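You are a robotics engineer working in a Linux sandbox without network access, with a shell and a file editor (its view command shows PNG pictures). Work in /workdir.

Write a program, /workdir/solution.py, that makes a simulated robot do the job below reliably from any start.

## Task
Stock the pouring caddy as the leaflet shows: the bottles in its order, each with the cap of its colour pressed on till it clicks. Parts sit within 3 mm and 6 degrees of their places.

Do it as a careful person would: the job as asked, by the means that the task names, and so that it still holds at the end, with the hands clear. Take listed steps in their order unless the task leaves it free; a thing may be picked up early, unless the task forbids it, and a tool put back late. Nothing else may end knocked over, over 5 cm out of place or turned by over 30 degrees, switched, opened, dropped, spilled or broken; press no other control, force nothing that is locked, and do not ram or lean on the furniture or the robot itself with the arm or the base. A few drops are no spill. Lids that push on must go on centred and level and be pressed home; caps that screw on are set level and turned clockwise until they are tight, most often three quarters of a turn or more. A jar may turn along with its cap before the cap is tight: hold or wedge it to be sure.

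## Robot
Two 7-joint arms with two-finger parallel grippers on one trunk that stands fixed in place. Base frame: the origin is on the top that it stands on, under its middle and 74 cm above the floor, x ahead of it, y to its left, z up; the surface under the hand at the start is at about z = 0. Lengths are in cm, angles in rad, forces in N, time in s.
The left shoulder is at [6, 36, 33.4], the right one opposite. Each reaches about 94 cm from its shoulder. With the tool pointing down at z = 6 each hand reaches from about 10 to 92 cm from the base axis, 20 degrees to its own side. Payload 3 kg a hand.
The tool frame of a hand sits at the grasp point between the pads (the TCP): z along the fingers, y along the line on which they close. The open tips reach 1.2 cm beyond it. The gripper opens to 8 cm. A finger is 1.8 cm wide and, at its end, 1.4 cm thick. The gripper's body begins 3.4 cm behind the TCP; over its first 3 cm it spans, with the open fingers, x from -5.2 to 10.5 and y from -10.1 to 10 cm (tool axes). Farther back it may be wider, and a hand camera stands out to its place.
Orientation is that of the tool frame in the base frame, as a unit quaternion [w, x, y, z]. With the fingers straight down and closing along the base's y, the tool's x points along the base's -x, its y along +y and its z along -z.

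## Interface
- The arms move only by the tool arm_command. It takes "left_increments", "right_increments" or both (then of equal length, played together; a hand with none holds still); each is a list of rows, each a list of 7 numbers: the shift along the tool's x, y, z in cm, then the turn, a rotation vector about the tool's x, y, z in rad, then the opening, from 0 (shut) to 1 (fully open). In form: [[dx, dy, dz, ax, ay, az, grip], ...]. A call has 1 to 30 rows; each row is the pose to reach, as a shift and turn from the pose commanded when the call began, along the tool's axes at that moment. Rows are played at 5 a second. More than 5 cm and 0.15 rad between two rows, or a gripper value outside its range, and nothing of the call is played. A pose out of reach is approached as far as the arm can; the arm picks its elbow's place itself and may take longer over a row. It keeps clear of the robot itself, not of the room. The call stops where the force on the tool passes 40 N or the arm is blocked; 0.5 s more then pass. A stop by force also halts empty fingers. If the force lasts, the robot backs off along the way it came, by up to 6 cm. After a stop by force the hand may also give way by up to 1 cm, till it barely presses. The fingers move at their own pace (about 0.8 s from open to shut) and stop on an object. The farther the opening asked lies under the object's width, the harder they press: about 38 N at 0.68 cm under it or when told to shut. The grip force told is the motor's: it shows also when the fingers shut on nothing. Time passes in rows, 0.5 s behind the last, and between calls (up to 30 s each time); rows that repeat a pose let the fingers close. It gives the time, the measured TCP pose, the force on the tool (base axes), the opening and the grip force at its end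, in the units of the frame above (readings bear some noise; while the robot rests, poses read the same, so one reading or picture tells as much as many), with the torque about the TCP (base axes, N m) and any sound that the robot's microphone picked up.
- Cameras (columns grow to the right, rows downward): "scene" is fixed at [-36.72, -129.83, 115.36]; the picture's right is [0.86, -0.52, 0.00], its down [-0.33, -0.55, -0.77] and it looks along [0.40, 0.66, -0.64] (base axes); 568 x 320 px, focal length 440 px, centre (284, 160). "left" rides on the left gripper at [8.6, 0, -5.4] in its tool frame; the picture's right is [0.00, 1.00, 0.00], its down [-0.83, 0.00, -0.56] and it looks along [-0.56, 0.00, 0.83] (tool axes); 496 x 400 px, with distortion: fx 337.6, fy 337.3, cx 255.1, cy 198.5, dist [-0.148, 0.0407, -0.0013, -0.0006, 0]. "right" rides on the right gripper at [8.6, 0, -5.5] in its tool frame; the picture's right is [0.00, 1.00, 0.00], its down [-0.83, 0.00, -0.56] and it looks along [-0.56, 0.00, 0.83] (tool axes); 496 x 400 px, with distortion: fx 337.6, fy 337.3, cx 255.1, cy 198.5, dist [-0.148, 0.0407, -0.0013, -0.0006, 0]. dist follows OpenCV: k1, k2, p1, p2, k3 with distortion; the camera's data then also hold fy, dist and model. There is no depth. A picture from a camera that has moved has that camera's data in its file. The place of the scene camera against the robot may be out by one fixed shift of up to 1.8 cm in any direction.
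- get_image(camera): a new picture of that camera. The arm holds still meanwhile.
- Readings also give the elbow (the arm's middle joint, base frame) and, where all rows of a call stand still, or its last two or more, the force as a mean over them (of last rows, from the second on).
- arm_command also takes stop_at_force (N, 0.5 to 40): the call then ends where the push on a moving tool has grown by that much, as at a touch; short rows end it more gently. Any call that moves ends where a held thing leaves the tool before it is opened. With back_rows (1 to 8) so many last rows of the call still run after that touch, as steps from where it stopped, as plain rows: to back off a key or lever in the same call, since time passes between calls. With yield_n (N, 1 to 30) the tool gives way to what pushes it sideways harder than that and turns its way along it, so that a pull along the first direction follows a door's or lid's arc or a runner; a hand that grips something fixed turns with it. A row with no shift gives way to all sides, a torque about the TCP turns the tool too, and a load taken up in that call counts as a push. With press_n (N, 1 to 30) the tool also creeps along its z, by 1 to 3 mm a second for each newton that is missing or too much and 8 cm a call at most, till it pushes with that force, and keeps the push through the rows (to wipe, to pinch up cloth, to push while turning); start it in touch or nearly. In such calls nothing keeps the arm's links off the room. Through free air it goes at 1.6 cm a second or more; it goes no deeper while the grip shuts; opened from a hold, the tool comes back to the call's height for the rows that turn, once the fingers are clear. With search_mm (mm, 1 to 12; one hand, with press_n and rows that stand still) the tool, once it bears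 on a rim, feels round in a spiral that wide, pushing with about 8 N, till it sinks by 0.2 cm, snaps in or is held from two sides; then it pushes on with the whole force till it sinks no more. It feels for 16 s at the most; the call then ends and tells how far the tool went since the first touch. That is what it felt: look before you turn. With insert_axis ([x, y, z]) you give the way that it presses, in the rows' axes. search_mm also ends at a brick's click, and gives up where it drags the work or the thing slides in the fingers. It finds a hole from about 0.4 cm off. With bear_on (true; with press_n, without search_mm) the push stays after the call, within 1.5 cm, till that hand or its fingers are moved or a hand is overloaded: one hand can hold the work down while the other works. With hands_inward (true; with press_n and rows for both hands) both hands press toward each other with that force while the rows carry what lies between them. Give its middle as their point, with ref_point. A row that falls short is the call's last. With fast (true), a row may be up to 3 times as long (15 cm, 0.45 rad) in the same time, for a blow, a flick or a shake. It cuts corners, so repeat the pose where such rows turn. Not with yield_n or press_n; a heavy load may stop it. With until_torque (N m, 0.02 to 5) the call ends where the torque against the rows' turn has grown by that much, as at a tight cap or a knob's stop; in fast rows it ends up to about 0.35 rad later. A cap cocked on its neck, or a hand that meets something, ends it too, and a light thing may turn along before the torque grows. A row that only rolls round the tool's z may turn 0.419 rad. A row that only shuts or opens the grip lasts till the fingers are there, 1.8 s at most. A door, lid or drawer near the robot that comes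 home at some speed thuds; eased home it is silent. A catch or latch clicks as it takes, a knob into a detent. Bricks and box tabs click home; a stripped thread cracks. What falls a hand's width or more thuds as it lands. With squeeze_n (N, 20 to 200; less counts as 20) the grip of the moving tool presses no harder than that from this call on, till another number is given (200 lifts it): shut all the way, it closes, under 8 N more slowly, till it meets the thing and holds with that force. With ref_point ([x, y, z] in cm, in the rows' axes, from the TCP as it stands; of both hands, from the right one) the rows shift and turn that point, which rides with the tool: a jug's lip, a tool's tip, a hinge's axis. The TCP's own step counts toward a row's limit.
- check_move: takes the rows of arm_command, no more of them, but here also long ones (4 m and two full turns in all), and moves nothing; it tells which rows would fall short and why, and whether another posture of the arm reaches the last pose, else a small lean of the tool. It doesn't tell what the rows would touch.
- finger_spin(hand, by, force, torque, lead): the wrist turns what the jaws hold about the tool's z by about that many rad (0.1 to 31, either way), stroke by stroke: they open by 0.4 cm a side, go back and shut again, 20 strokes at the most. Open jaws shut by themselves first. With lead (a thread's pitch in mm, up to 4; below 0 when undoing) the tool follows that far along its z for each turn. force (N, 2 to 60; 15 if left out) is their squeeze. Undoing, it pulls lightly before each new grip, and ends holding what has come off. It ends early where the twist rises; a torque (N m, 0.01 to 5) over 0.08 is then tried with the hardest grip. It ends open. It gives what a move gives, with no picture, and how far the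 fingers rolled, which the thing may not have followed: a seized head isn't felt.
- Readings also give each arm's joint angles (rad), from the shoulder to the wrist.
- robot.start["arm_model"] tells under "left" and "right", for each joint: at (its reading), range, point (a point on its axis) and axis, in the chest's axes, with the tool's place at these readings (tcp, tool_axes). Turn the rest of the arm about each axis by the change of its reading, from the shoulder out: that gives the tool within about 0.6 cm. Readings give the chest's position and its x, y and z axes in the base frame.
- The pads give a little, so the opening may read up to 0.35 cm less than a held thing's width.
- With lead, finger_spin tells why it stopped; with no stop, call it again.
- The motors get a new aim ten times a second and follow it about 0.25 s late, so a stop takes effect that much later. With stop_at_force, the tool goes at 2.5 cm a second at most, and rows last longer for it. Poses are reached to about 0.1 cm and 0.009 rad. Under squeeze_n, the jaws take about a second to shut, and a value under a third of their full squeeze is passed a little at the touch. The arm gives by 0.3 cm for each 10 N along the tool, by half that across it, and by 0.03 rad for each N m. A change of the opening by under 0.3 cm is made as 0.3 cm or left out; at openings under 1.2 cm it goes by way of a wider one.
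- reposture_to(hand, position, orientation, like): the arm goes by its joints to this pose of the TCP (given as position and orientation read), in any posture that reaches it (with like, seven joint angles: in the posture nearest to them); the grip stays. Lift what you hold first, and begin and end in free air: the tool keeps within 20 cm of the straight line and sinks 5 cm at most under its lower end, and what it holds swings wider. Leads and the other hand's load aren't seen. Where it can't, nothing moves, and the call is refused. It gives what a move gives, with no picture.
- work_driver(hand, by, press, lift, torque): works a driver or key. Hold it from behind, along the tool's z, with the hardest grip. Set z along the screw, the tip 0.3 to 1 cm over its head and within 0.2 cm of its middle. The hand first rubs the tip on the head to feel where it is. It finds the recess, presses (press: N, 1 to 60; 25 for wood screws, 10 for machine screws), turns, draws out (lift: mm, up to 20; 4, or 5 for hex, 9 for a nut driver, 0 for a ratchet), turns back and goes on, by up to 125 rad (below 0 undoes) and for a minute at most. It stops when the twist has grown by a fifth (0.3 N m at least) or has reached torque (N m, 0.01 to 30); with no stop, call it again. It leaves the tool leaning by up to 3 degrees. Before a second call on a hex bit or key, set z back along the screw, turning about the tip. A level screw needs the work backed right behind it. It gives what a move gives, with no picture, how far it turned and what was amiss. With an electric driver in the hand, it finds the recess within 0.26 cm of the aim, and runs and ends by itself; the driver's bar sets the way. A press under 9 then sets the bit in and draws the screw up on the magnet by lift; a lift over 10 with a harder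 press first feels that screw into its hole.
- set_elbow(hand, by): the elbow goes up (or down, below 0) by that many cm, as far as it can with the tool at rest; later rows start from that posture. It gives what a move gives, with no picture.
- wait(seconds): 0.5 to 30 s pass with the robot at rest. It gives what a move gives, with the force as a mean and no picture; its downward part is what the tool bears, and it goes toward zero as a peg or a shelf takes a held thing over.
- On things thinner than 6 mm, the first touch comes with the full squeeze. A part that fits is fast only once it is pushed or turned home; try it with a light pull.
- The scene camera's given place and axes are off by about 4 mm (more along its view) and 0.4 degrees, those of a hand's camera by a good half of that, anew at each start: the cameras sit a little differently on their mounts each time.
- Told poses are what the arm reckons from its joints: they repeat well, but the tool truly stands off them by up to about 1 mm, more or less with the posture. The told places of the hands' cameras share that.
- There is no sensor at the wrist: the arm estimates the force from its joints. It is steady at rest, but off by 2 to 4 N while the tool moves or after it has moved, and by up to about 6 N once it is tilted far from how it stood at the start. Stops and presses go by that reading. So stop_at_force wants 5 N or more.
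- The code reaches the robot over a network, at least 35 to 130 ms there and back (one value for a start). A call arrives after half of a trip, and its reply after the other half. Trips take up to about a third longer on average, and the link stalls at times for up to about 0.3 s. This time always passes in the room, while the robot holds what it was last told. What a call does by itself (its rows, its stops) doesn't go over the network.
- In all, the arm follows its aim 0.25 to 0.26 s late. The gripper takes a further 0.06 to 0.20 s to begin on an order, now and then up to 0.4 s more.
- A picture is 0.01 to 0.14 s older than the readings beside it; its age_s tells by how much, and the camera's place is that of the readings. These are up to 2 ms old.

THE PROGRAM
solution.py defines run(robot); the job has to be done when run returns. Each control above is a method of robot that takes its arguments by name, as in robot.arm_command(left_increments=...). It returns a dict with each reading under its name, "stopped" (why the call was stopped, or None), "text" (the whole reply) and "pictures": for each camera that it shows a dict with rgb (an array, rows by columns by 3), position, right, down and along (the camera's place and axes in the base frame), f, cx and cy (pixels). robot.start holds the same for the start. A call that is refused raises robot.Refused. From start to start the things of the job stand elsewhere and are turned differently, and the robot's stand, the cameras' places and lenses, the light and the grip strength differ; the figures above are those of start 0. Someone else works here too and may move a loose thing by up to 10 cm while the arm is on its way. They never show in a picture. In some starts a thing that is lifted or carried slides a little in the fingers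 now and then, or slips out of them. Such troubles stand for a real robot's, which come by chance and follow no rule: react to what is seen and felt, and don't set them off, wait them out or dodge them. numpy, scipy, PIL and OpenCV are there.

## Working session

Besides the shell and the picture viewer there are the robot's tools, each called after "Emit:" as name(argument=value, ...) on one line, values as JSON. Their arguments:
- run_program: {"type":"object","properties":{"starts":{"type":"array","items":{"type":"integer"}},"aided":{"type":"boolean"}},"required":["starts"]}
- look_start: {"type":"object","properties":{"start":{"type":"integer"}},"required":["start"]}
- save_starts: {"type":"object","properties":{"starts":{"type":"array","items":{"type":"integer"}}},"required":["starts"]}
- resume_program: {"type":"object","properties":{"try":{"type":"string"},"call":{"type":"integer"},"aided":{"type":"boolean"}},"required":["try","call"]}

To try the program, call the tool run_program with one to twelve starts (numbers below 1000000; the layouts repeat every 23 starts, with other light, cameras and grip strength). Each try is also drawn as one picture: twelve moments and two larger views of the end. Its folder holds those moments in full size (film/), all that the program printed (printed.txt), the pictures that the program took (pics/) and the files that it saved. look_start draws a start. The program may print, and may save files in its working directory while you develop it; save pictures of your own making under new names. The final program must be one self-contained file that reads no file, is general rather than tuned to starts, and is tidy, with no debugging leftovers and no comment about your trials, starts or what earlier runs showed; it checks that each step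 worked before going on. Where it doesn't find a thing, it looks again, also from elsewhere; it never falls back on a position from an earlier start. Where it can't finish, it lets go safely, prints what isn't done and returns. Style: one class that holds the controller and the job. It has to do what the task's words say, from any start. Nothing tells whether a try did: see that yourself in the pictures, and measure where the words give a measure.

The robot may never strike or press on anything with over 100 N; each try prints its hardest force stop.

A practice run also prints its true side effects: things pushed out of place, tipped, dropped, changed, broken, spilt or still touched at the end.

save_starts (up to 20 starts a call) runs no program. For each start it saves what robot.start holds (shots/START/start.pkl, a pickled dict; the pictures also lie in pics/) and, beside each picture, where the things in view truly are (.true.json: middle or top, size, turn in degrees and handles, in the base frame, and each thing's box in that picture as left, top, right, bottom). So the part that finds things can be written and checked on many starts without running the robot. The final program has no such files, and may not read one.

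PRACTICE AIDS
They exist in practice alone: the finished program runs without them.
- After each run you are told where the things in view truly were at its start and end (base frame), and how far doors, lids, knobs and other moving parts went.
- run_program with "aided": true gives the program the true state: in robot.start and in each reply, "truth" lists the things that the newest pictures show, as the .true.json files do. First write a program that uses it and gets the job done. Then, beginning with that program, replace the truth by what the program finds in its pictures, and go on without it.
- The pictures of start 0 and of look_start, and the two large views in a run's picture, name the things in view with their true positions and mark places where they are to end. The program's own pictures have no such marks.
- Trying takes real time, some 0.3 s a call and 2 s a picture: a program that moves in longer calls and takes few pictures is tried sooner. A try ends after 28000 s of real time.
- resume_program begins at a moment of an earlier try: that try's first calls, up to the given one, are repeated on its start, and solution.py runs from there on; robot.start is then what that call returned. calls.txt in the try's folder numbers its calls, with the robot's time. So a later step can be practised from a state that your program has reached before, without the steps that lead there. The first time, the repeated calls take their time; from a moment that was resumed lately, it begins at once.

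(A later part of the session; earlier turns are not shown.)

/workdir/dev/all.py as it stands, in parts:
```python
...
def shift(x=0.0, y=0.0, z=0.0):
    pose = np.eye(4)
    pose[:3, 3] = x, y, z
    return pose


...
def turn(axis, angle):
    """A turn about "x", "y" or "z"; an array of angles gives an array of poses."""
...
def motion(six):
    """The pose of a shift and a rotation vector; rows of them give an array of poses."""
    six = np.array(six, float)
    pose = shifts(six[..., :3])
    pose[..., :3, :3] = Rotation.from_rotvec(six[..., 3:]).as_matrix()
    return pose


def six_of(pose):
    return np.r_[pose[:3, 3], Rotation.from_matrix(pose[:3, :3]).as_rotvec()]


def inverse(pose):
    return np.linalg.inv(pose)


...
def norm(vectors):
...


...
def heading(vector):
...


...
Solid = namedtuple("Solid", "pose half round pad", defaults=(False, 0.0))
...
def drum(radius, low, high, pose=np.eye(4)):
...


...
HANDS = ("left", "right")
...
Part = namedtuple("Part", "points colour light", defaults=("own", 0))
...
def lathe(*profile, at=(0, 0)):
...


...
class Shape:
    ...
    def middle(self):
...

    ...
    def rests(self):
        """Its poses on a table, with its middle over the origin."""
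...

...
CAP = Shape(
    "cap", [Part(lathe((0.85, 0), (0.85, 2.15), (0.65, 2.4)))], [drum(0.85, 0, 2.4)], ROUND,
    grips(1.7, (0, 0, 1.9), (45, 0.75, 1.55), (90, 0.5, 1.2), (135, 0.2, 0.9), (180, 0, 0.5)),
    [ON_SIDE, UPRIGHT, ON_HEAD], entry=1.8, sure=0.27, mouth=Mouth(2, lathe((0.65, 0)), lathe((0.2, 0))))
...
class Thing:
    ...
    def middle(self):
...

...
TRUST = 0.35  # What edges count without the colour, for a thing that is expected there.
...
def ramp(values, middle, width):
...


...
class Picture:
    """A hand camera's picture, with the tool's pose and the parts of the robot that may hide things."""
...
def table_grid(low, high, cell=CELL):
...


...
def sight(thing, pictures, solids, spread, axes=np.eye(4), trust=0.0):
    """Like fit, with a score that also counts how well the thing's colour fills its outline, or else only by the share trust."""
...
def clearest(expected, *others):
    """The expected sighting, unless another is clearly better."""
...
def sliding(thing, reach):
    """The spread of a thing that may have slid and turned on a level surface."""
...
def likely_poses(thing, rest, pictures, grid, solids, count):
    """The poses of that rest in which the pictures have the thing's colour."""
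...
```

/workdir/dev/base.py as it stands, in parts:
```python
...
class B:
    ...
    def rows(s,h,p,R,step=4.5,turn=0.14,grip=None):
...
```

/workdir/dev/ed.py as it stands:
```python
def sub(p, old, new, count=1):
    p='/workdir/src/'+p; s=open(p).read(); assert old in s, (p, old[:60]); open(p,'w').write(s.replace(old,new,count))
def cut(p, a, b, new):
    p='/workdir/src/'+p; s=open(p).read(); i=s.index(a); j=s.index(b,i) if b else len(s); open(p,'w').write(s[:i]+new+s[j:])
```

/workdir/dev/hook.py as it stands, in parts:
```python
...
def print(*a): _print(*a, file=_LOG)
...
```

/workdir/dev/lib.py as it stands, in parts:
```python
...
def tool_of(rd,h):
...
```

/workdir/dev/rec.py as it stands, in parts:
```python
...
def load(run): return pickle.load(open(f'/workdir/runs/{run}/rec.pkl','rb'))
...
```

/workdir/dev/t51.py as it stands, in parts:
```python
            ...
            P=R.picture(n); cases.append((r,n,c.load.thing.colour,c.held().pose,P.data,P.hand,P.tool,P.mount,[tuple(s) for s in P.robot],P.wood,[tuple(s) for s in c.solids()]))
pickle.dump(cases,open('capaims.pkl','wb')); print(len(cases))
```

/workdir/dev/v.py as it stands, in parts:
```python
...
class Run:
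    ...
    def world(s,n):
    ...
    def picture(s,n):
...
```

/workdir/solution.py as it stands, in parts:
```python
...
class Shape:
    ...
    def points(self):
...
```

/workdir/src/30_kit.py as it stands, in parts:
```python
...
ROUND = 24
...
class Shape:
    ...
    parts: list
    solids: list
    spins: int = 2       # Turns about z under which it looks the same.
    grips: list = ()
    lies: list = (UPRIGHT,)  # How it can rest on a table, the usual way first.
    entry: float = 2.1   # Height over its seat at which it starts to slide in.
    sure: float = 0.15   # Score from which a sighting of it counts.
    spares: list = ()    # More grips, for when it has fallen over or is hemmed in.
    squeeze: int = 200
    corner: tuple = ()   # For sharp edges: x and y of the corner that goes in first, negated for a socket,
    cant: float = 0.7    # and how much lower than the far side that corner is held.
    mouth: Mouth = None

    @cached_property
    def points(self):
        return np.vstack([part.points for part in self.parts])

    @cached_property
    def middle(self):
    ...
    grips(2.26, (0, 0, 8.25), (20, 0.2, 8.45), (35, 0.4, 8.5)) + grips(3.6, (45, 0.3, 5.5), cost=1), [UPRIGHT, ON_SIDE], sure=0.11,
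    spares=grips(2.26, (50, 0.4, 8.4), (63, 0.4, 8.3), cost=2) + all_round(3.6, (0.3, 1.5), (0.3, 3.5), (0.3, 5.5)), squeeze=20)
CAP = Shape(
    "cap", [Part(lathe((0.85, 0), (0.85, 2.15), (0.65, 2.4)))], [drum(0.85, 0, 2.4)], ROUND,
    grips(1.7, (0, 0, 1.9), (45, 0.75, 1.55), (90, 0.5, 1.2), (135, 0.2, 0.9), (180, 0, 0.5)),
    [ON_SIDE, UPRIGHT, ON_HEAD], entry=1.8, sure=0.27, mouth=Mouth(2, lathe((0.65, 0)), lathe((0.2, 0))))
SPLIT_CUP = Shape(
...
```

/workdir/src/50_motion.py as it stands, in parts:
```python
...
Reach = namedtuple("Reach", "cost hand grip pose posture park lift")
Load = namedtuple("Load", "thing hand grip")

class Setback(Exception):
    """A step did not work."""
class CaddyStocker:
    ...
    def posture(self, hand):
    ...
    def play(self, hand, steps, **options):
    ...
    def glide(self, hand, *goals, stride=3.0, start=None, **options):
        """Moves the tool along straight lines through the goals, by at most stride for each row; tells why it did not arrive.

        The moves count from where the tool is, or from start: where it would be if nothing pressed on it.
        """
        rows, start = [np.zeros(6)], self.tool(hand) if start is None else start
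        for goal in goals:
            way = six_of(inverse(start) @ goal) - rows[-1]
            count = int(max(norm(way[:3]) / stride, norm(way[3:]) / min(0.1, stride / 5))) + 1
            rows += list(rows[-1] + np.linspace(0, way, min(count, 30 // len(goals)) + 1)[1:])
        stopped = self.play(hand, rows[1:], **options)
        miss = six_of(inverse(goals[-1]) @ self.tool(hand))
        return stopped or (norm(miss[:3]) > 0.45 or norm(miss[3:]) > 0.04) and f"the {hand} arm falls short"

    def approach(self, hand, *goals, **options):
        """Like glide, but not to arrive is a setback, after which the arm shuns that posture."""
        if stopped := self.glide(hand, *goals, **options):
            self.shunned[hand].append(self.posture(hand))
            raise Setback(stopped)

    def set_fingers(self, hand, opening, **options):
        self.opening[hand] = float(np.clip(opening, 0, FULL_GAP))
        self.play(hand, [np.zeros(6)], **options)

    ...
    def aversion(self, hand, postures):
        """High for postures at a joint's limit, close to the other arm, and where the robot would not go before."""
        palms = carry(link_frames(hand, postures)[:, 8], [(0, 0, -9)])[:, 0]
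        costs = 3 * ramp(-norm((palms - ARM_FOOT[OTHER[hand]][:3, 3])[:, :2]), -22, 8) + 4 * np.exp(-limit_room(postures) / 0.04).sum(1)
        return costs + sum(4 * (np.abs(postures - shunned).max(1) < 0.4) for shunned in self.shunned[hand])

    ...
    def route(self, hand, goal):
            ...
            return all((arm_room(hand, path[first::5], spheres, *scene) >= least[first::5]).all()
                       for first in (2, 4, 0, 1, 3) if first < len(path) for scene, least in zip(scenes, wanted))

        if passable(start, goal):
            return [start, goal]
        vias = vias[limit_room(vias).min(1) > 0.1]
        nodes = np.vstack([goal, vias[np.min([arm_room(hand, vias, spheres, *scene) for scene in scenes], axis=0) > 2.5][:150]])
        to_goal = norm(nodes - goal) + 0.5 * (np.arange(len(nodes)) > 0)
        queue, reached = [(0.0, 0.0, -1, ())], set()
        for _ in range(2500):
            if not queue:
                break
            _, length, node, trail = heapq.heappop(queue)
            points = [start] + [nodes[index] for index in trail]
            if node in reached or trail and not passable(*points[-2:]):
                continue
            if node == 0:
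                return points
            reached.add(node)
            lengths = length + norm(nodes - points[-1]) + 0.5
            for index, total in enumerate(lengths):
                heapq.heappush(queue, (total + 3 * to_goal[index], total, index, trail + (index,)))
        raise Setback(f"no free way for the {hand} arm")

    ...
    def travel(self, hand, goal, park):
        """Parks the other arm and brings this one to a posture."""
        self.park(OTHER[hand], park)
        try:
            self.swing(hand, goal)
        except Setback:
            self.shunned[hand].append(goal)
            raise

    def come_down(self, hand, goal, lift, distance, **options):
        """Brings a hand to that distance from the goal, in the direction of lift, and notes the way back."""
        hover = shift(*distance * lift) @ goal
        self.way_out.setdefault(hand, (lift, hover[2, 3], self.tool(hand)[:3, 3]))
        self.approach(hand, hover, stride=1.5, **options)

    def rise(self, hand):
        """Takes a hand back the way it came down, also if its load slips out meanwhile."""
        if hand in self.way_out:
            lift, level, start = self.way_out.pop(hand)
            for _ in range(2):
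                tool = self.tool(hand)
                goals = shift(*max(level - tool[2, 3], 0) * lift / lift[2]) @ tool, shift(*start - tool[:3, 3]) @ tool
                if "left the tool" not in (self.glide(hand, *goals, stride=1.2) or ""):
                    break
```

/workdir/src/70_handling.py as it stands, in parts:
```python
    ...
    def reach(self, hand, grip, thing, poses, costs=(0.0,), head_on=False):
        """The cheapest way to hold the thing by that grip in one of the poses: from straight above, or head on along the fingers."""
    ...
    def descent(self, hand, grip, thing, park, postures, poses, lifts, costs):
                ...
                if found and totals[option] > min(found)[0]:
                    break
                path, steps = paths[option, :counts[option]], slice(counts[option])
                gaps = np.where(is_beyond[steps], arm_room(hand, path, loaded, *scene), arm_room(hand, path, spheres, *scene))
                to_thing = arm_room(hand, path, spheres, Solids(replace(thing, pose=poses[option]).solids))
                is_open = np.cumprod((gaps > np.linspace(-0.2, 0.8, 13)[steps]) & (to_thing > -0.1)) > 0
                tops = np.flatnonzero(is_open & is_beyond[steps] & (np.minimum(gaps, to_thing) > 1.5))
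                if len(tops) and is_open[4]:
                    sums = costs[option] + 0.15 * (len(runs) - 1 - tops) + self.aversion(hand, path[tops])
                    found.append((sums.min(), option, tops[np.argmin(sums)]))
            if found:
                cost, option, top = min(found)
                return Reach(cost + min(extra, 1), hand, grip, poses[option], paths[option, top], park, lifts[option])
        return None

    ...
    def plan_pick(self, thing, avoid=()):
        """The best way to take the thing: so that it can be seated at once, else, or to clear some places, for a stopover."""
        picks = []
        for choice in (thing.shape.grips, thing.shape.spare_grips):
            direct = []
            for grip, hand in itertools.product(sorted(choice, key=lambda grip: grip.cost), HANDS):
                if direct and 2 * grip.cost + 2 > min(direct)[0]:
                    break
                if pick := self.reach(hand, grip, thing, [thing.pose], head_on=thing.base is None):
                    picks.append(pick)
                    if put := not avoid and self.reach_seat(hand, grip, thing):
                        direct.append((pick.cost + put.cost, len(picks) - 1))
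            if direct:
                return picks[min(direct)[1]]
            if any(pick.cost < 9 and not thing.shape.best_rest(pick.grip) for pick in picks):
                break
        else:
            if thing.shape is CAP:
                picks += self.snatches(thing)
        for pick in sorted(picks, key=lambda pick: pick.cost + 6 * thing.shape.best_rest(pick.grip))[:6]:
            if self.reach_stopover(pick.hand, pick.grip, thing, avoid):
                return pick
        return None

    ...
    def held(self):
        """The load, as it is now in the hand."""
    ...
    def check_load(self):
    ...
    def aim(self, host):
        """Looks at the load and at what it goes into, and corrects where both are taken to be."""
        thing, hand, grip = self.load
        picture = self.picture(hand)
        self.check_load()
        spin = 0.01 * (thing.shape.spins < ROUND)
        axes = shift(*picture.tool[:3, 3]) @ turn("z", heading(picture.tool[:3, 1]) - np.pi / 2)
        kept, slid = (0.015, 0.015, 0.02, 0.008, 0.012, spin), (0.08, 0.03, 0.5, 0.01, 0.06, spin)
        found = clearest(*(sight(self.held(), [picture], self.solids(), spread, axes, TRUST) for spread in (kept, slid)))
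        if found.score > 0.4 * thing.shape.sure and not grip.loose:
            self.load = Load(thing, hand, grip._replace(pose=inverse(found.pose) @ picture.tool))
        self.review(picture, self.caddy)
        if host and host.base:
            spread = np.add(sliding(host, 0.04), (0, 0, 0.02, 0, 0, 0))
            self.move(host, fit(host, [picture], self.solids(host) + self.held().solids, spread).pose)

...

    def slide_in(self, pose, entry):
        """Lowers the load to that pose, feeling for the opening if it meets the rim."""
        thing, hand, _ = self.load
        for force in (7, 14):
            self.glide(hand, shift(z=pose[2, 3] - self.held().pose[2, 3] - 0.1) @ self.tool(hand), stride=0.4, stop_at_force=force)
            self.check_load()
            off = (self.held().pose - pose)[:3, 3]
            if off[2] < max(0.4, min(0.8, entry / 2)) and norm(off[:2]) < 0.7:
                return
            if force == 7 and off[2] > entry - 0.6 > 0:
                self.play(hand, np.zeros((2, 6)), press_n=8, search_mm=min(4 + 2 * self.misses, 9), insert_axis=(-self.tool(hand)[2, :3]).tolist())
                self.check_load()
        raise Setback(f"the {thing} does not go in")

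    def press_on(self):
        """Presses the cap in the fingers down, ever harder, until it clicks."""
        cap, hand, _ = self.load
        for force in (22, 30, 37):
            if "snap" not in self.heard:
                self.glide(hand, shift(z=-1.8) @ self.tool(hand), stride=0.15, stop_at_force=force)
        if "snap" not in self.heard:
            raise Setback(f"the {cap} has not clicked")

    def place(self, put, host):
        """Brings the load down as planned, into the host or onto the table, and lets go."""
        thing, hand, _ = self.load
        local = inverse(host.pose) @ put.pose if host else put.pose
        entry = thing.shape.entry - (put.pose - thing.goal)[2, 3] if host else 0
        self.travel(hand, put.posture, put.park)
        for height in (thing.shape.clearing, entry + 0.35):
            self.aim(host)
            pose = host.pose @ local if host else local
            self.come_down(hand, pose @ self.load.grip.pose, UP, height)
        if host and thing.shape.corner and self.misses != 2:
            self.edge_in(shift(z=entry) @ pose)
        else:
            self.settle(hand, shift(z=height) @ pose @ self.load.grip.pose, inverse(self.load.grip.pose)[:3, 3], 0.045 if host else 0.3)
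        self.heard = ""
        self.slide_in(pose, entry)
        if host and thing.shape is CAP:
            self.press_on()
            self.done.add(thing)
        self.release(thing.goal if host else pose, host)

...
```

```bash
cd /workdir/dev && export OMP_NUM_THREADS=1 OPENBLAS_NUM_THREADS=1 && cat > t52.py <<'E'
from v import *
cases=pickle.load(open('capaims.pkl','rb'))
full=Part(lathe((0.85,0),(0.85,2.15),(0.65,2.4)))
shapes={'A':CAP,'B':replace(CAP,parts=[full,Part(lathe((0.85,0),(0.85,2.15)),None)]),'C':replace(CAP,parts=[Part(lathe((0.85,0),(0.85,2.15))),Part(lathe((0.85,2.15),(0.65,2.4)))])}
def aim(t,P,solids,slid):
    axes=shift(*P.tool[:3,3])@turn('z',heading(P.tool[:3,1])-np.pi/2)
    kept=(0.015,0.015,0.02,0.008,0.012,0)
    s=[sight(t,[P],solids,sp,axes,TRUST) for sp in (kept,slid)]
    f=clearest(*s); return f, f is s[1], s
for name,sh in shapes.items():
  for slid in [(0.08,0.03,0.5,0.01,0.06,0),(0.03,0.03,0.5,0.01,0.02,0)]:
    out=[]
    for dz in (0,0.35):
        E=[];W=[];S=[]
        for r,n,col,pose,data,hand,tool,mount,robot,wood,solids in cases:
            P=Picture(data,hand,tool,mount,[Solid(*s) for s in robot],wood); solids=[Solid(*s) for s in solids]
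            f,won,s=aim(Thing(sh,col,shift(z=dz)@pose),P,solids,slid)
            d=f.pose[:3,3]-pose[:3,3]; E.append((norm(d[:2]),abs(d[2]))); W.append(won); S.append(s[0].score)
        E=np.array(E); out.append(f'dz {dz}: won {sum(W)} xy>0.1 {(E[:,0]>0.1).sum()} >0.2 {(E[:,0]>0.2).sum()} z>0.15 {(E[:,1]>0.15).sum()} kept {np.median(S):.2f}')
    print(name,slid[0],slid[4],' | '.join(out))
E
python3 t52.py
```

```text
A 0.08 0.06 dz 0: won 35 xy>0.1 22 >0.2 16 z>0.15 7 kept 0.43 | dz 0.35: won 133 xy>0.1 42 >0.2 14 z>0.15 15 kept 0.02
A 0.03 0.02 dz 0: won 7 xy>0.1 0 >0.2 0 z>0.15 4 kept 0.43 | dz 0.35: won 133 xy>0.1 0 >0.2 0 z>0.15 8 kept 0.02
B 0.08 0.06 dz 0: won 9 xy>0.1 1 >0.2 0 z>0.15 3 kept 0.56 | dz 0.35: won 131 xy>0.1 6 >0.2 0 z>0.15 4 kept 0.05
B 0.03 0.02 dz 0: won 4 xy>0.1 0 >0.2 0 z>0.15 3 kept 0.56 | dz 0.35: won 131 xy>0.1 0 >0.2 0 z>0.15 4 kept 0.05
C 0.08 0.06 dz 0: won 22 xy>0.1 3 >0.2 0 z>0.15 4 kept 0.46 | dz 0.35: won 132 xy>0.1 6 >0.2 0 z>0.15 4 kept 0.03
C 0.03 0.02 dz 0: won 12 xy>0.1 0 >0.2 0 z>0.15 4 kept 0.46 | dz 0.35: won 132 xy>0.1 0 >0.2 0 z>0.15 4 kept 0.03
```

```bash
cd /workdir/dev && export OMP_NUM_THREADS=1 OPENBLAS_NUM_THREADS=1 && sed -i "s/^shapes=.*/shapes={'B':replace(CAP,parts=[full,Part(lathe((0.85,0),(0.85,2.15)),None)]),'D':replace(CAP,parts=[full,Part(lathe((0.85,2.15)),None)])}/; s/for slid in .*/for slid in [(0.08,0.03,0.5,0.01,0.06,0),(0.05,0.03,0.5,0.01,0.035,0)]:/" t52.py && python3 t52.py; ls t*.py t*.sh | tr '\n' ' '; cat sb.py | head -20
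```

```text
B 0.08 0.06 dz 0: won 9 xy>0.1 1 >0.2 0 z>0.15 3 kept 0.56 | dz 0.35: won 131 xy>0.1 6 >0.2 0 z>0.15 4 kept 0.05
B 0.05 0.035 dz 0: won 8 xy>0.1 1 >0.2 0 z>0.15 3 kept 0.56 | dz 0.35: won 131 xy>0.1 2 >0.2 0 z>0.15 4 kept 0.05
D 0.08 0.06 dz 0: won 18 xy>0.1 5 >0.2 0 z>0.15 3 kept 0.51 | dz 0.35: won 131 xy>0.1 4 >0.2 0 z>0.15 4 kept 0.05
D 0.05 0.035 dz 0: won 17 xy>0.1 1 >0.2 0 z>0.15 3 kept 0.51 | dz 0.35: won 131 xy>0.1 2 >0.2 0 z>0.15 4 kept 0.05
t1.py t10.py t11.py t12.py t13.py t14.py t15.py t16.py t17.py t18.py t19.py t2.py t20.py t21.py t22.py t23.py t24.py t25.py t26.py t27.py t28.py t29.py t3.py t30.py t31.py t32.py t33.py t34.py t35.py t36.py t37.py t38.py t39.py t4.py t40.py t40.sh t41.py t42.py t43.py t44.py t45.py t46.py t5.py t50.py t51.py t52.py t6.py t7.py t8.py t9.py tip.py "sb.py RUNPREFIX : setbacks per start, collapsed"
import sys,glob,re,itertools
for d in sorted(glob.glob(f'/workdir/runs/{sys.argv[1]}_start*'),key=lambda d:int(d.split('start')[1])):
    n=0; ev=[]
    for l in open(d+'/log.txt'):
        m=re.match(r'(== | +)\[(\d+)\]',l)
        if m: n=m.group(2)
        if 'thud' in l: ev.append((n,'THUD'))
        elif l.startswith('survey') and "missing []" not in l: ev.append((n,l.split('caddy')[0].strip()))
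        elif 'seated False' in l: ev.append((n,'unseated'))
        elif re.match(r'[a-z]+ [a-z ]+: ',l) and not l.startswith(('survey','not done')):
            t,w=l.strip().split(': ',1); w=w.replace('the '+t,'it').replace('neither hand can take it to its place','NOPLAN').replace('is no longer where it was','GONE').replace('is not in the fingers','EMPTY').replace('stopped in row','row').split('; the commanded')[0]
            ev.append((n,f'{t}: {w[:70]}'))
        elif 'Error' in l: ev.append((n,l.strip()[:60]))
    print(d.split('_')[-1],' | '.join(f'[{g[0][0]}] {k}'+(f' x{len(g)}' if len(g)>1 else '') for k,g in ((k,list(g)) for k,g in itertools.groupby(ev,key=lambda e:e[1]))))
```

```bash
cd /workdir/dev && export OMP_NUM_THREADS=1 OPENBLAS_NUM_THREADS=1 && cat > t53.py <<'E'
from v import *
full=Part(lathe((0.85,0),(0.85,2.15),(0.65,2.4)))
B=replace(CAP,parts=[full,Part(lathe((0.85,0),(0.85,2.15)),None)])
T={'A':[],'B':[]};F={'A':[],'B':[]}
for d in sorted(glob.glob('/workdir/runs/014_*')):
    R=Run(d.split('/')[-1]); n0=min(R.states); P=[R.picture(n) for n in R.shots if n<=n0]
    c=R.world([n for n in R.shots if n>n0][0]); y=c.caddy.middle[1]; grid=table_grid((-6,y-70),(80,y+70))[:,40:-30]
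    for t in c.stock[6:12]:
        if t.pose is None: continue
        solids=c.solids(t)
        for pose in likely_poses(t,CAP.rests[0],P,grid,solids,3):
            for k,sh in (('A',CAP),('B',B)):
                g=Thing(sh,t.colour,pose); f=sight(g,P,solids,sliding(g,0.5))
                (T if norm(replace(g,pose=f.pose).middle-t.middle)<1 else F)[k].append(f.score)
for k in 'AB': print(k,'true',np.percentile(T[k],[0,2,10,50]),len(T[k]),'false',np.sort(F[k])[::-1][:6],len(F[k]))
E
python3 t53.py
```

```text
A true [0.33 0.36 0.43 0.56] 72 false [0.24 0.22 0.22 0.2  0.19 0.19] 75
B true [0.34 0.39 0.46 0.58] 72 false [0.27 0.26 0.26 0.26 0.25 0.21] 75
```

```bash
cd /workdir/dev && cp -r ../src ../src_ctx8 && cat > ed1.py <<'E'
from ed import *
sub('30_kit.py','''"cap", [Part(lathe((0.85, 0), (0.85, 2.15), (0.65, 2.4)))], [drum(0.85, 0, 2.4)], ROUND,''','''"cap", [Part(lathe((0.85, 0), (0.85, 2.15), (0.65, 2.4))), Part(lathe((0.85, 0), (0.85, 2.15)), None)], [drum(0.85, 0, 2.4)], ROUND,''')
sub('30_kit.py','entry=1.8, sure=0.27','entry=1.8, sure=0.29')
sub('70_handling.py','(0.08, 0.03, 0.5, 0.01, 0.06, spin)','(0.06, 0.03, 0.5, 0.01, 0.04, spin)')
sub('30_kit.py','''    squeeze: int = 200
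''','''    squeeze: int = 200
    lever: float = 9.0   # Gripped farther than this to the side of its middle, it pivots by its weight.
''')
sub('30_kit.py','(0.3, 3.5), (0.3, 5.5)), squeeze=20)','(0.3, 3.5), (0.3, 5.5)), squeeze=20, lever=3.0)')
sub('70_handling.py','''                    break
                if pick := self.reach(''','''                    break
                if norm(((thing.pose @ grip.pose)[:3, 3] - thing.middle)[:2]) > thing.shape.lever:
                    continue
                if pick := self.reach(''')
sub('50_motion.py','''        return costs + sum(''','''        costs += 4 * ramp(postures[:, 3], 2.95, 0.12)
        return costs + sum(''')
sub('70_handling.py','self.aversion(hand, path[tops])','np.maximum.accumulate(self.aversion(hand, path))[tops]')
sub('50_motion.py','''after which the arm shuns that posture."""
        if stopped := self.glide(hand, *goals, **options):
            self.shunned[hand].append(self.posture(hand))
''','''after which the arm shuns the postures of that way down."""
        if stopped := self.glide(hand, *goals, **options):
            self.shunned[hand] += [self.posture(hand), self.way_out[hand].posture]
''')
sub('50_motion.py','''return costs + sum(4 * (np.abs(postures - shunned).max(1) < 0.4) for shunned in self.shunned[hand])''','''return costs + sum(2.5 * (np.abs(postures - shunned).max(1) < 0.4) for shunned in self.shunned[hand])''')
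sub('50_motion.py','''(lift, hover[2, 3], self.tool(hand)[:3, 3]))''','''WayOut(lift, hover[2, 3], self.tool(hand)[:3, 3], self.posture(hand)))''')
sub('50_motion.py','''lift, level, start = self.way_out.pop(hand)''','''lift, level, start, _ = self.way_out.pop(hand)''')
sub('50_motion.py','''Load = namedtuple''','''# How a hand leaves again: along lift up to a level, then straight to the place at which it started in that posture.
WayOut = namedtuple("WayOut", "lift level start posture")
Load = namedtuple''')
sub('50_motion.py','''self.shunned[hand].append(goal)''','''self.shunned[hand] += [goal] * 2''')
cut('70_handling.py','    def slide_in','    def press_on','''    def lower(self, pose, force):
        """Lowers the load to that pose or until it meets that force, and tells how far it stays off."""
        hand = self.load.hand
        self.glide(hand, shift(z=pose[2, 3] - self.held().pose[2, 3] - 0.1) @ self.tool(hand), stride=0.4, stop_at_force=force)
        self.check_load()
        off = (self.held().pose - pose)[:3, 3]
        return off[2] if norm(off[:2]) < 0.7 else np.inf

    def slide_in(self, pose, entry):
        """Lowers the load to that pose; where it meets a rim, it feels for the opening."""
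        thing, hand, _ = self.load
        slack = np.clip(entry / 2, 0.4, 0.8)
        if (height := self.lower(pose, 7)) > slack:
            if height > entry - 0.6 > 0:
                self.play(hand, np.zeros((2, 6)), press_n=8, search_mm=min(4 + 2 * self.misses, 9), insert_axis=(-self.tool(hand)[2, :3]).tolist())
                self.check_load()
            if self.lower(pose, 14) > (slack if entry else 1.4):
                raise Setback(f"the {thing} does not go in")

''')
sub('70_handling.py','(thing.shape.clearing, entry + 0.35):','(thing.shape.clearing, entry + 0.35 if host else 1.5):')
E
python3 ed1.py; python3 sb.py 017 | cut -c1-1500 | sed -n '1p;2p'
```

```text
start1 [48] THUD | [49] green bottle: it EMPTY | [250] yellow bottle: it EMPTY x2 | [308] yellow bottle: row 5 (left hand): the force on the tool changed by as much as was ask | [354] yellow bottle: the arm strays from its way | [443] blue bottle: it EMPTY | [503] THUD | [504] green cap: it EMPTY | [531] green cap: row 5 (right hand): the force on the tool changed by as much as was as x3 | [562] green cap: row 4 (right hand): the force on the tool changed by as much as was as x3 | [597] green cap: row 5 (right hand): the force on the tool changed by as much as was as | [608] green cap: row 4 (right hand): the force on the tool changed by as much as was as x2 | [684] yellow cap: it EMPTY | [773] purple cap: the left arm cannot get out of the way | [789] purple cap: it EMPTY | [961] white split cup: it EMPTY | [1014] teal divider: it EMPTY | [1034] teal divider: row 9 (left hand): the force on the tool changed by as much as was ask x2 | [1074] teal divider: it EMPTY x2 | [1177] THUD | [1177] teal divider: it EMPTY x2 | [1223] teal divider: NOPLAN x9 | [1234] THUD | [1235] black canvas: it EMPTY | [1255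] black canvas: no free way for the left arm | [1308] pink strainer: it EMPTY | [1376] sky measuring cup: it EMPTY | [1477] birch stirrer: it EMPTY x2 | [1580] green cap: row 5 (right hand): the force on the tool changed by as much as was as | [1599] green cap: the arm strays from its way | [1670] THUD | [1670] teal divider: it EMPTY x5 | [1830] teal divider: NOPLAN x10 | [1949] t
start5 [48] THUD | [49] green bottle: it EMPTY | [94] THUD | [95] red bottle: it EMPTY | [148] yellow bottle: it EMPTY | [180] yellow bottle: the arm strays from its way x2 | [222] purple bottle: it EMPTY | [249] purple bottle: row 5 (left hand): the force on the tool changed by as much as was ask x3 | [292] purple bottle: the left arm falls short | [366] orange bottle: it EMPTY | [409] orange bottle: it does not go in | [414] orange bottle: row 8 (left hand): the force on the tool passed its limit at 40 N (the | [415] orange bottle: there is no place for it x7 | [505] green cap: it GONE | [524] green cap: no free way for the right arm | [593] red cap: it EMPTY | [827] THUD | [828] white split cup: it EMPTY | [892] THUD | [893] teal divider: it EMPTY | [917] teal divider: the orange bottle GONE | [968] teal divider: the pink strainer EMPTY | [1007] teal divider: NOPLAN x5 | [1054] THUD | [1055] black canvas: it EMPTY | [1146] sky measuring cup: it EMPTY | [1171] sky measuring cup: row 5 (right hand): the force on the tool changed by as much as was as x4 | [1253] birch stirrer: it EMPTY x2 | [1375] orange bottle: it EMPTY | [1498] teal divider: NOPLAN x20
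```

```bash
cd /workdir/dev && export OMP_NUM_THREADS=1 OPENBLAS_NUM_THREADS=1 && python3 - <<'E'
from ed import *
sub('50_motion.py','self.shunned[hand] += [goal] * 2','self.shunned[hand].append(goal)')
sub('50_motion.py','sum(2.5 * (np','sum(4 * (np')
E
./p.sh 017_start1 515 545; cat q.py; python3 q.py 017_start1 526:533
```

```text
 [518] locate green cap [0. 0.45] [57.03 -44.54 0.85] lean 90 level True base None cpu 6
 [522] resight green cap 0.42 d [0.01 0.06 0. 1.1 -0.18 0. ]
 [522] face green cap [0.42 0. ] lean 90 -> 90 
 [522] pick green cap [57.05 -44.51 0.85] right lean 45 w1.7 cost 5.5
 [527] resight green cap 0.30 d [-0.01 -0.06 0.07 0.12 -0.02 0. ]
 [530] resight green cap 0.42 d [0.01 0.06 -0.07 0.96 -0.16 0. ]
 [531] STOP row 5 (right hand): touch
green cap: row 5 (right hand): touch
== [533] t=828 real=995 green cap
 [533] pick green cap [57.04 -44.53 0.85] right lean 45 w1.7 cost 5.7
 [537] resight green cap 0.31 d [-0. -0.02 0.11 1.05 -0.18 0. ]
 [540] resight green cap 0.50 d [0.01 0.03 -0.08 -1.72 0.29 -0. ]
 [541] STOP row 5 (right hand): touch
green cap: row 5 (right hand): touch
== [543] t=843 real=1008 green cap
 [543] pick green cap [57.03 -44.5 0.85] right lean 45 w1.7 cost 5.4
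"q.py RUN a:b : per-call joints, tcp and text"
from v import *
R=Run(sys.argv[1]); a,b=map(int,sys.argv[2].split(':'))
for n in range(a,b+1):
    nm,kw,r=R.log[n-R.first]
    if nm in('get_image','wait'): continue
    h=[x for x in HANDS if x+'_increments' in kw or kw.get('hand')==x][0]; rows=kw.get(h+'_increments',[])
    if isinstance(r,str): print(n,h[0],'REFUSED',np.array(kw.get('like',0))); continue
    extra=[l[:150] for l in r['text'].split('\n') if not l.startswith(('left_','right_','clock','chest','stops so'))]
    print(n,h[0],nm[:4],len(rows) or np.array(kw['like']),np.array(r[h+'_position']).round(1),np.array(r[h+'_joint angles']),*extra)
528 r arm_ 8 [ 55.2 -43.4   3.3] [-0.33  0.47  0.2   2.39 -2.44  0.6  -0.22] right joints allow a turn about the tool's z of: [3.491, -4.363]
531 r arm_ 5 [ 56.6 -44.3   1.7] [-0.34  0.53  0.19  2.33 -2.48  0.59 -0.23] right joints allow a turn about the tool's z of: [3.491, -4.363] stopped in row 5 (right hand): the force on the tool changed by as much as was asked; the commanded pose now lies on the row's line, as far along as t
532 r arm_ 12 [ 55.2 -43.4  14.6] [-0.32  0.14  0.15  2.48 -2.22  0.38 -0.48] right joints allow a turn about the tool's z of: [2.618, -3.142]
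533 r arm_ 1 [ 55.2 -43.4  14.7] [-0.32  0.14  0.15  2.48 -2.22  0.38 -0.48] right joints allow a turn about the tool's z of: [2.618, -3.142]
```

```bash
cd /workdir/dev && export OMP_NUM_THREADS=1 OPENBLAS_NUM_THREADS=1 && cat > f.py <<'E'
"f.py RUN a:b : per-call force"
from v import *
R=Run(sys.argv[1]); a,b=map(int,sys.argv[2].split(':')); h=sys.argv[3]
for n in range(a,b+1):
    nm,kw,r=R.log[n-R.first]
    if nm=='get_image' or isinstance(r,str): continue
    print(n,nm[:4],np.array(r[h+'_position']),'F',np.array(r[h+'_wrist_force']).round(1),'T',np.array(r[h+'_torque']),'gap',r[h+'_finger_gap'],(r['stopped'] or '')[:30])
E
python3 f.py 017_start1 526:532 right; python3 v.py 017_start1 527,530,590,607 4 0.6 draw
```

```text
526 wait [ 55.22 -43.34  14.64] F [ 0.8  0.6 -1. ] T [ 0.18 -0.07  0.01] gap 7.99 
528 arm_ [ 55.19 -43.35   3.31] F [-1.9 -0.2  1. ] T [ 0.06 -0.12  0.36] gap 2.57 
529 wait [ 55.18 -43.36   3.35] F [-1.7 -0.2  1. ] T [ 0.06 -0.12  0.35] gap 2.57 
531 arm_ [ 56.61 -44.33   1.74] F [-2.4 -1.3  2.3] T [ 0.15 -0.21  0.37] gap 2.59 stopped in row 5 (right hand):
532 arm_ [ 55.19 -43.37  14.65] F [ 1.2  0.3 -1.8] T [ 0.07 -0.03  0.02] gap 2.57 
```

View /workdir/pics/m.png

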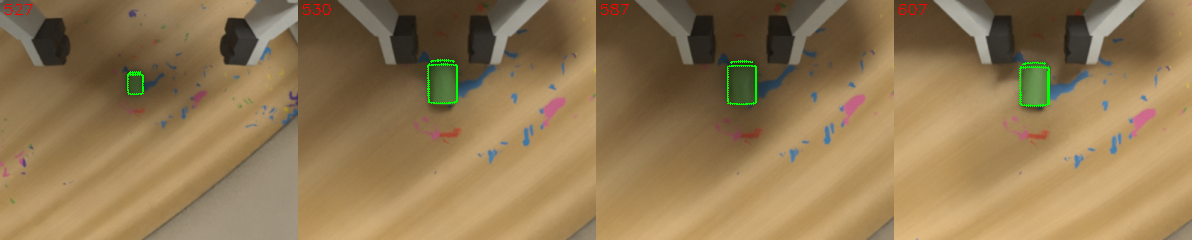

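```bash
cd /workdir/dev && export OMP_NUM_THREADS=1 OPENBLAS_NUM_THREADS=1 && cat > t54.py <<'E'
from v import *
import re
for d in sorted(glob.glob('/workdir/runs/01[467]_*')):
    try: R=Run(d.split('/')[-1])
    except Exception: continue
    rd={}; out=[]
    for i,(nm,kw,r) in enumerate(R.log):
        if not isinstance(r,dict): continue
        if kw.get('stop_at_force')==7 and r.get('stopped') and 'changed' in r['stopped']:
            h=[x for x in HANDS if x+'_increments' in kw][0]; rows=kw[h+'_increments']
            if rows[-1][6]>0:
                g=tool_of(rd,h)@motion(np.array(rows[-1][:6])); out.append(f"{i+R.first}:{norm(g[:3,3]-r[h+'_position']):.2f}/z{g[2,3]:.1f}/F{norm(np.subtract(r[h+'_wrist_force'],rd[h+'_wrist_force'])):.0f}")
        rd.update(r)
    if out: print(d[-11:],*out)
E
python3 t54.py
```

```text
014_start11 355:0.10/z1.4/F1
/014_start7 662:0.11/z1.4/F1
/014_start9 387:0.10/z1.4/F2 443:0.11/z1.5/F2 470:0.15/z1.6/F5 487:0.11/z1.6/F1 518:0.09/z1.5/F2
/016_start1 512:1.92/z4.9/F1
016_start13 358:2.16/z7.7/F2
016_start18 465:1.36/z6.2/F2
016_start20 337:0.86/z6.2/F1 346:1.19/z4.9/F2
/016_start8 54:0.16/z4.9/F2 453:0.57/z5.5/F2
/017_start1 308:0.27/z2.1/F1 531:0.18/z1.6/F2 541:0.24/z1.6/F4 552:0.28/z1.6/F2 562:0.25/z1.6/F3 573:0.34/z1.6/F4 588:0.24/z1.6/F3 597:0.21/z1.6/F2 608:0.20/z1.6/F2 619:0.21/z1.6/F3 1034:0.12/z1.4/F1 1043:0.12/z1.4/F2 1580:0.19/z1.6/F2 2011:0.07/z1.3/F0 2020:0.10/z1.3/F0
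017_start20 845:1.65/z5.7/F2
/017_start5 249:0.18/z2.1/F2 258:0.13/z2.1/F1 268:0.14/z2.1/F1 1171:0.31/z1.9/F1 1180:0.15/z1.9/F1 1189:0.29/z1.9/F2 1199:0.14/z1.9/F2
```

```bash
cd /workdir/dev && export OMP_NUM_THREADS=1 OPENBLAS_NUM_THREADS=1 && python3 - <<'E'
from ed import *
cut('50_motion.py','''        miss = six_of(inverse(goals[-1]) @ self.tool(hand))''','    def set_fingers','''        return stopped or not self.has_reached(hand, goals[-1]) and f"the {hand} arm falls short"

    def has_reached(self, hand, goal):
        miss = six_of(inverse(goal) @ self.tool(hand))
        return norm(miss[:3]) < 0.45 and norm(miss[3:]) < 0.04

    def approach(self, hand, *goals, **options):
        """Like glide, but not to arrive is a setback, after which the arm shuns the postures of that way down."""
        stopped = self.glide(hand, *goals, **options)
        if not self.has_reached(hand, goals[-1]):
            self.shunned[hand] += [self.posture(hand), self.way_out[hand].posture]
            raise Setback(stopped)

''')
E
python3 sb.py 017 | sed -n '3,6p' | tr '|' '\n' | grep -v "THUD\|EMPTY" | cut -c1-110; for s in 6 15; do grep -B3 "no free way" ../runs/017_start$s/log.txt | grep -v "^--" | cut -c1-170; done
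```

```text
 [91] red bottle: the left arm falls short 
 [154] red bottle: the arm strays from its way 
 [232] orange bottle: the left arm falls short x8 
 [387] green cap: the arm strays from its way 
 [602] purple cap: row 4 (left hand): the force on the tool passed its limit at 40 N (the 
 [832] white split cup: no free way for the left arm x3 
 [917] teal divider: NOPLAN x9 
 [975] teal divider: NOPLAN x8 
 [1254] teal divider: NOPLAN x20
 [101] red bottle: the arm strays from its way x4 
 [376] red cap: it does not go in x3 
 [413] red cap: the right arm falls short x6 
 [912] black canvas: no free way for the right arm x2 
 [1091] birch stirrer: the left arm falls short 
 [1139] birch stirrer: NOPLAN x29
 [269] green cap: it GONE 
 [687] teal divider: NOPLAN x9 
 [722] teal divider: NOPLAN x9 
 [897] sky measuring cup: the arm strays from its way 
 [1024] birch stirrer: NOPLAN x28
 [483] red cap: NOPLAN x2 
 [577] yellow cap: there is no place for it x9 
 [816] white split cup: row 3 (left hand): the arm was blocked (arm near the robot's body) 
 [818] white split cup: the arm strays from its way 
 [845] white split cup: row 5 (left hand): the force on the tool changed by as much as was ask 
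 [910] teal divider: NOPLAN x9 
 [944] teal divider: NOPLAN x9 
 [1141] birch stirrer: NOPLAN x9 
 [1235] teal divider: NOPLAN x20 
 [1235] birch stirrer: NOPLAN x10 
 [1244] teal divider: NOPLAN x20 
 [1244] birch stirrer: NOPLAN x10
  [829] resight white split cup 0.34 d [-0.01 -0.04  0.    0.   -0.   -0.  ]
  [830] settle x0 miss [0.03 0.01 0.01] rot [-0.02  0.16  0.01] white split cup err [ 0.   -0.09  0.  ] tilt 0
  [832] put seat [27.74 28.65  1.1 ] cost 4.3 q[-0.64  0.2   1.25  2.7   2.67 -0.42 -2.09]
white split cup: no free way for the left arm
== [832] t=1238 real=1523 white split cup
  [832] put seat [27.74 28.65  1.1 ] cost 4.3 q[-0.7   0.34  1.4   2.76  2.31 -0.46 -1.68]
white split cup: no free way for the left arm
== [832] t=1238 real=1524 white split cup
  [832] put seat [27.74 28.65  1.1 ] cost 5.8 q[-1.1   0.25  1.74  2.7   2.65 -0.54 -2.08]
white split cup: no free way for the left arm
  [909] resight black canvas 0.81 d [ 0.03 -0.11  0.   -0.    0.    0.06]
  [910] settle x0 miss [-0.04 -0.01  0.03] rot [-0.16  0.03  0.05] black canvas err [-0.01  0.17  0.  ] tilt 0
  [912] put seat [ 27.68 -19.82   3.2 ] cost 4.4 q[-0.26  0.22  1.07  2.64  2.68 -0.44 -1.92]
black canvas: no free way for the right arm
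== [912] t=1369 real=1793 black canvas
  [912] put seat [ 27.68 -19.82   3.2 ] cost 4.4 q[-0.25  0.35  1.13  2.7   2.29 -0.42 -1.47]
black canvas: no free way for the right arm
```

```bash
cd /workdir/dev && export OMP_NUM_THREADS=1 OPENBLAS_NUM_THREADS=1 && python3 - <<'E'
from ed import *
sub('50_motion.py','''        costs += 4 * ramp(postures[:, 3], 2.95, 0.12)
''','''        costs += 4 * ramp(postures[:, 3], 2.95, 0.12) + 2 * ramp(-postures[:, 5], -0.2, 0.5) * ramp(np.abs(postures[:, 4]), 1.1, 0.6)
''')
sub('50_motion.py','High for postures at a joint\'s limit, close to the other arm, and where the robot would not go before.','High for postures at a joint\'s limit, folded, close to the other arm, and where the robot would not go before.')
sub('50_motion.py','''        queue, reached = [''','''        tolls = 0.5 + 0.4 * self.aversion(hand, nodes) * (np.arange(len(nodes)) > 0)
        queue, reached = [''')
sub('50_motion.py','lengths = length + norm(nodes - points[-1]) + 0.5','lengths = length + norm(nodes - points[-1]) + tolls')
E
cd .. && python3 dev/build.py dev && python3 dev/lint.py solution.py | head; grep -n "_SHARE" solution.py | head -2
```

```text
2088 lines
unused _b64
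unused _zlib
unknown attrs {'FAR', 't0', 'notes', 'states'}
```

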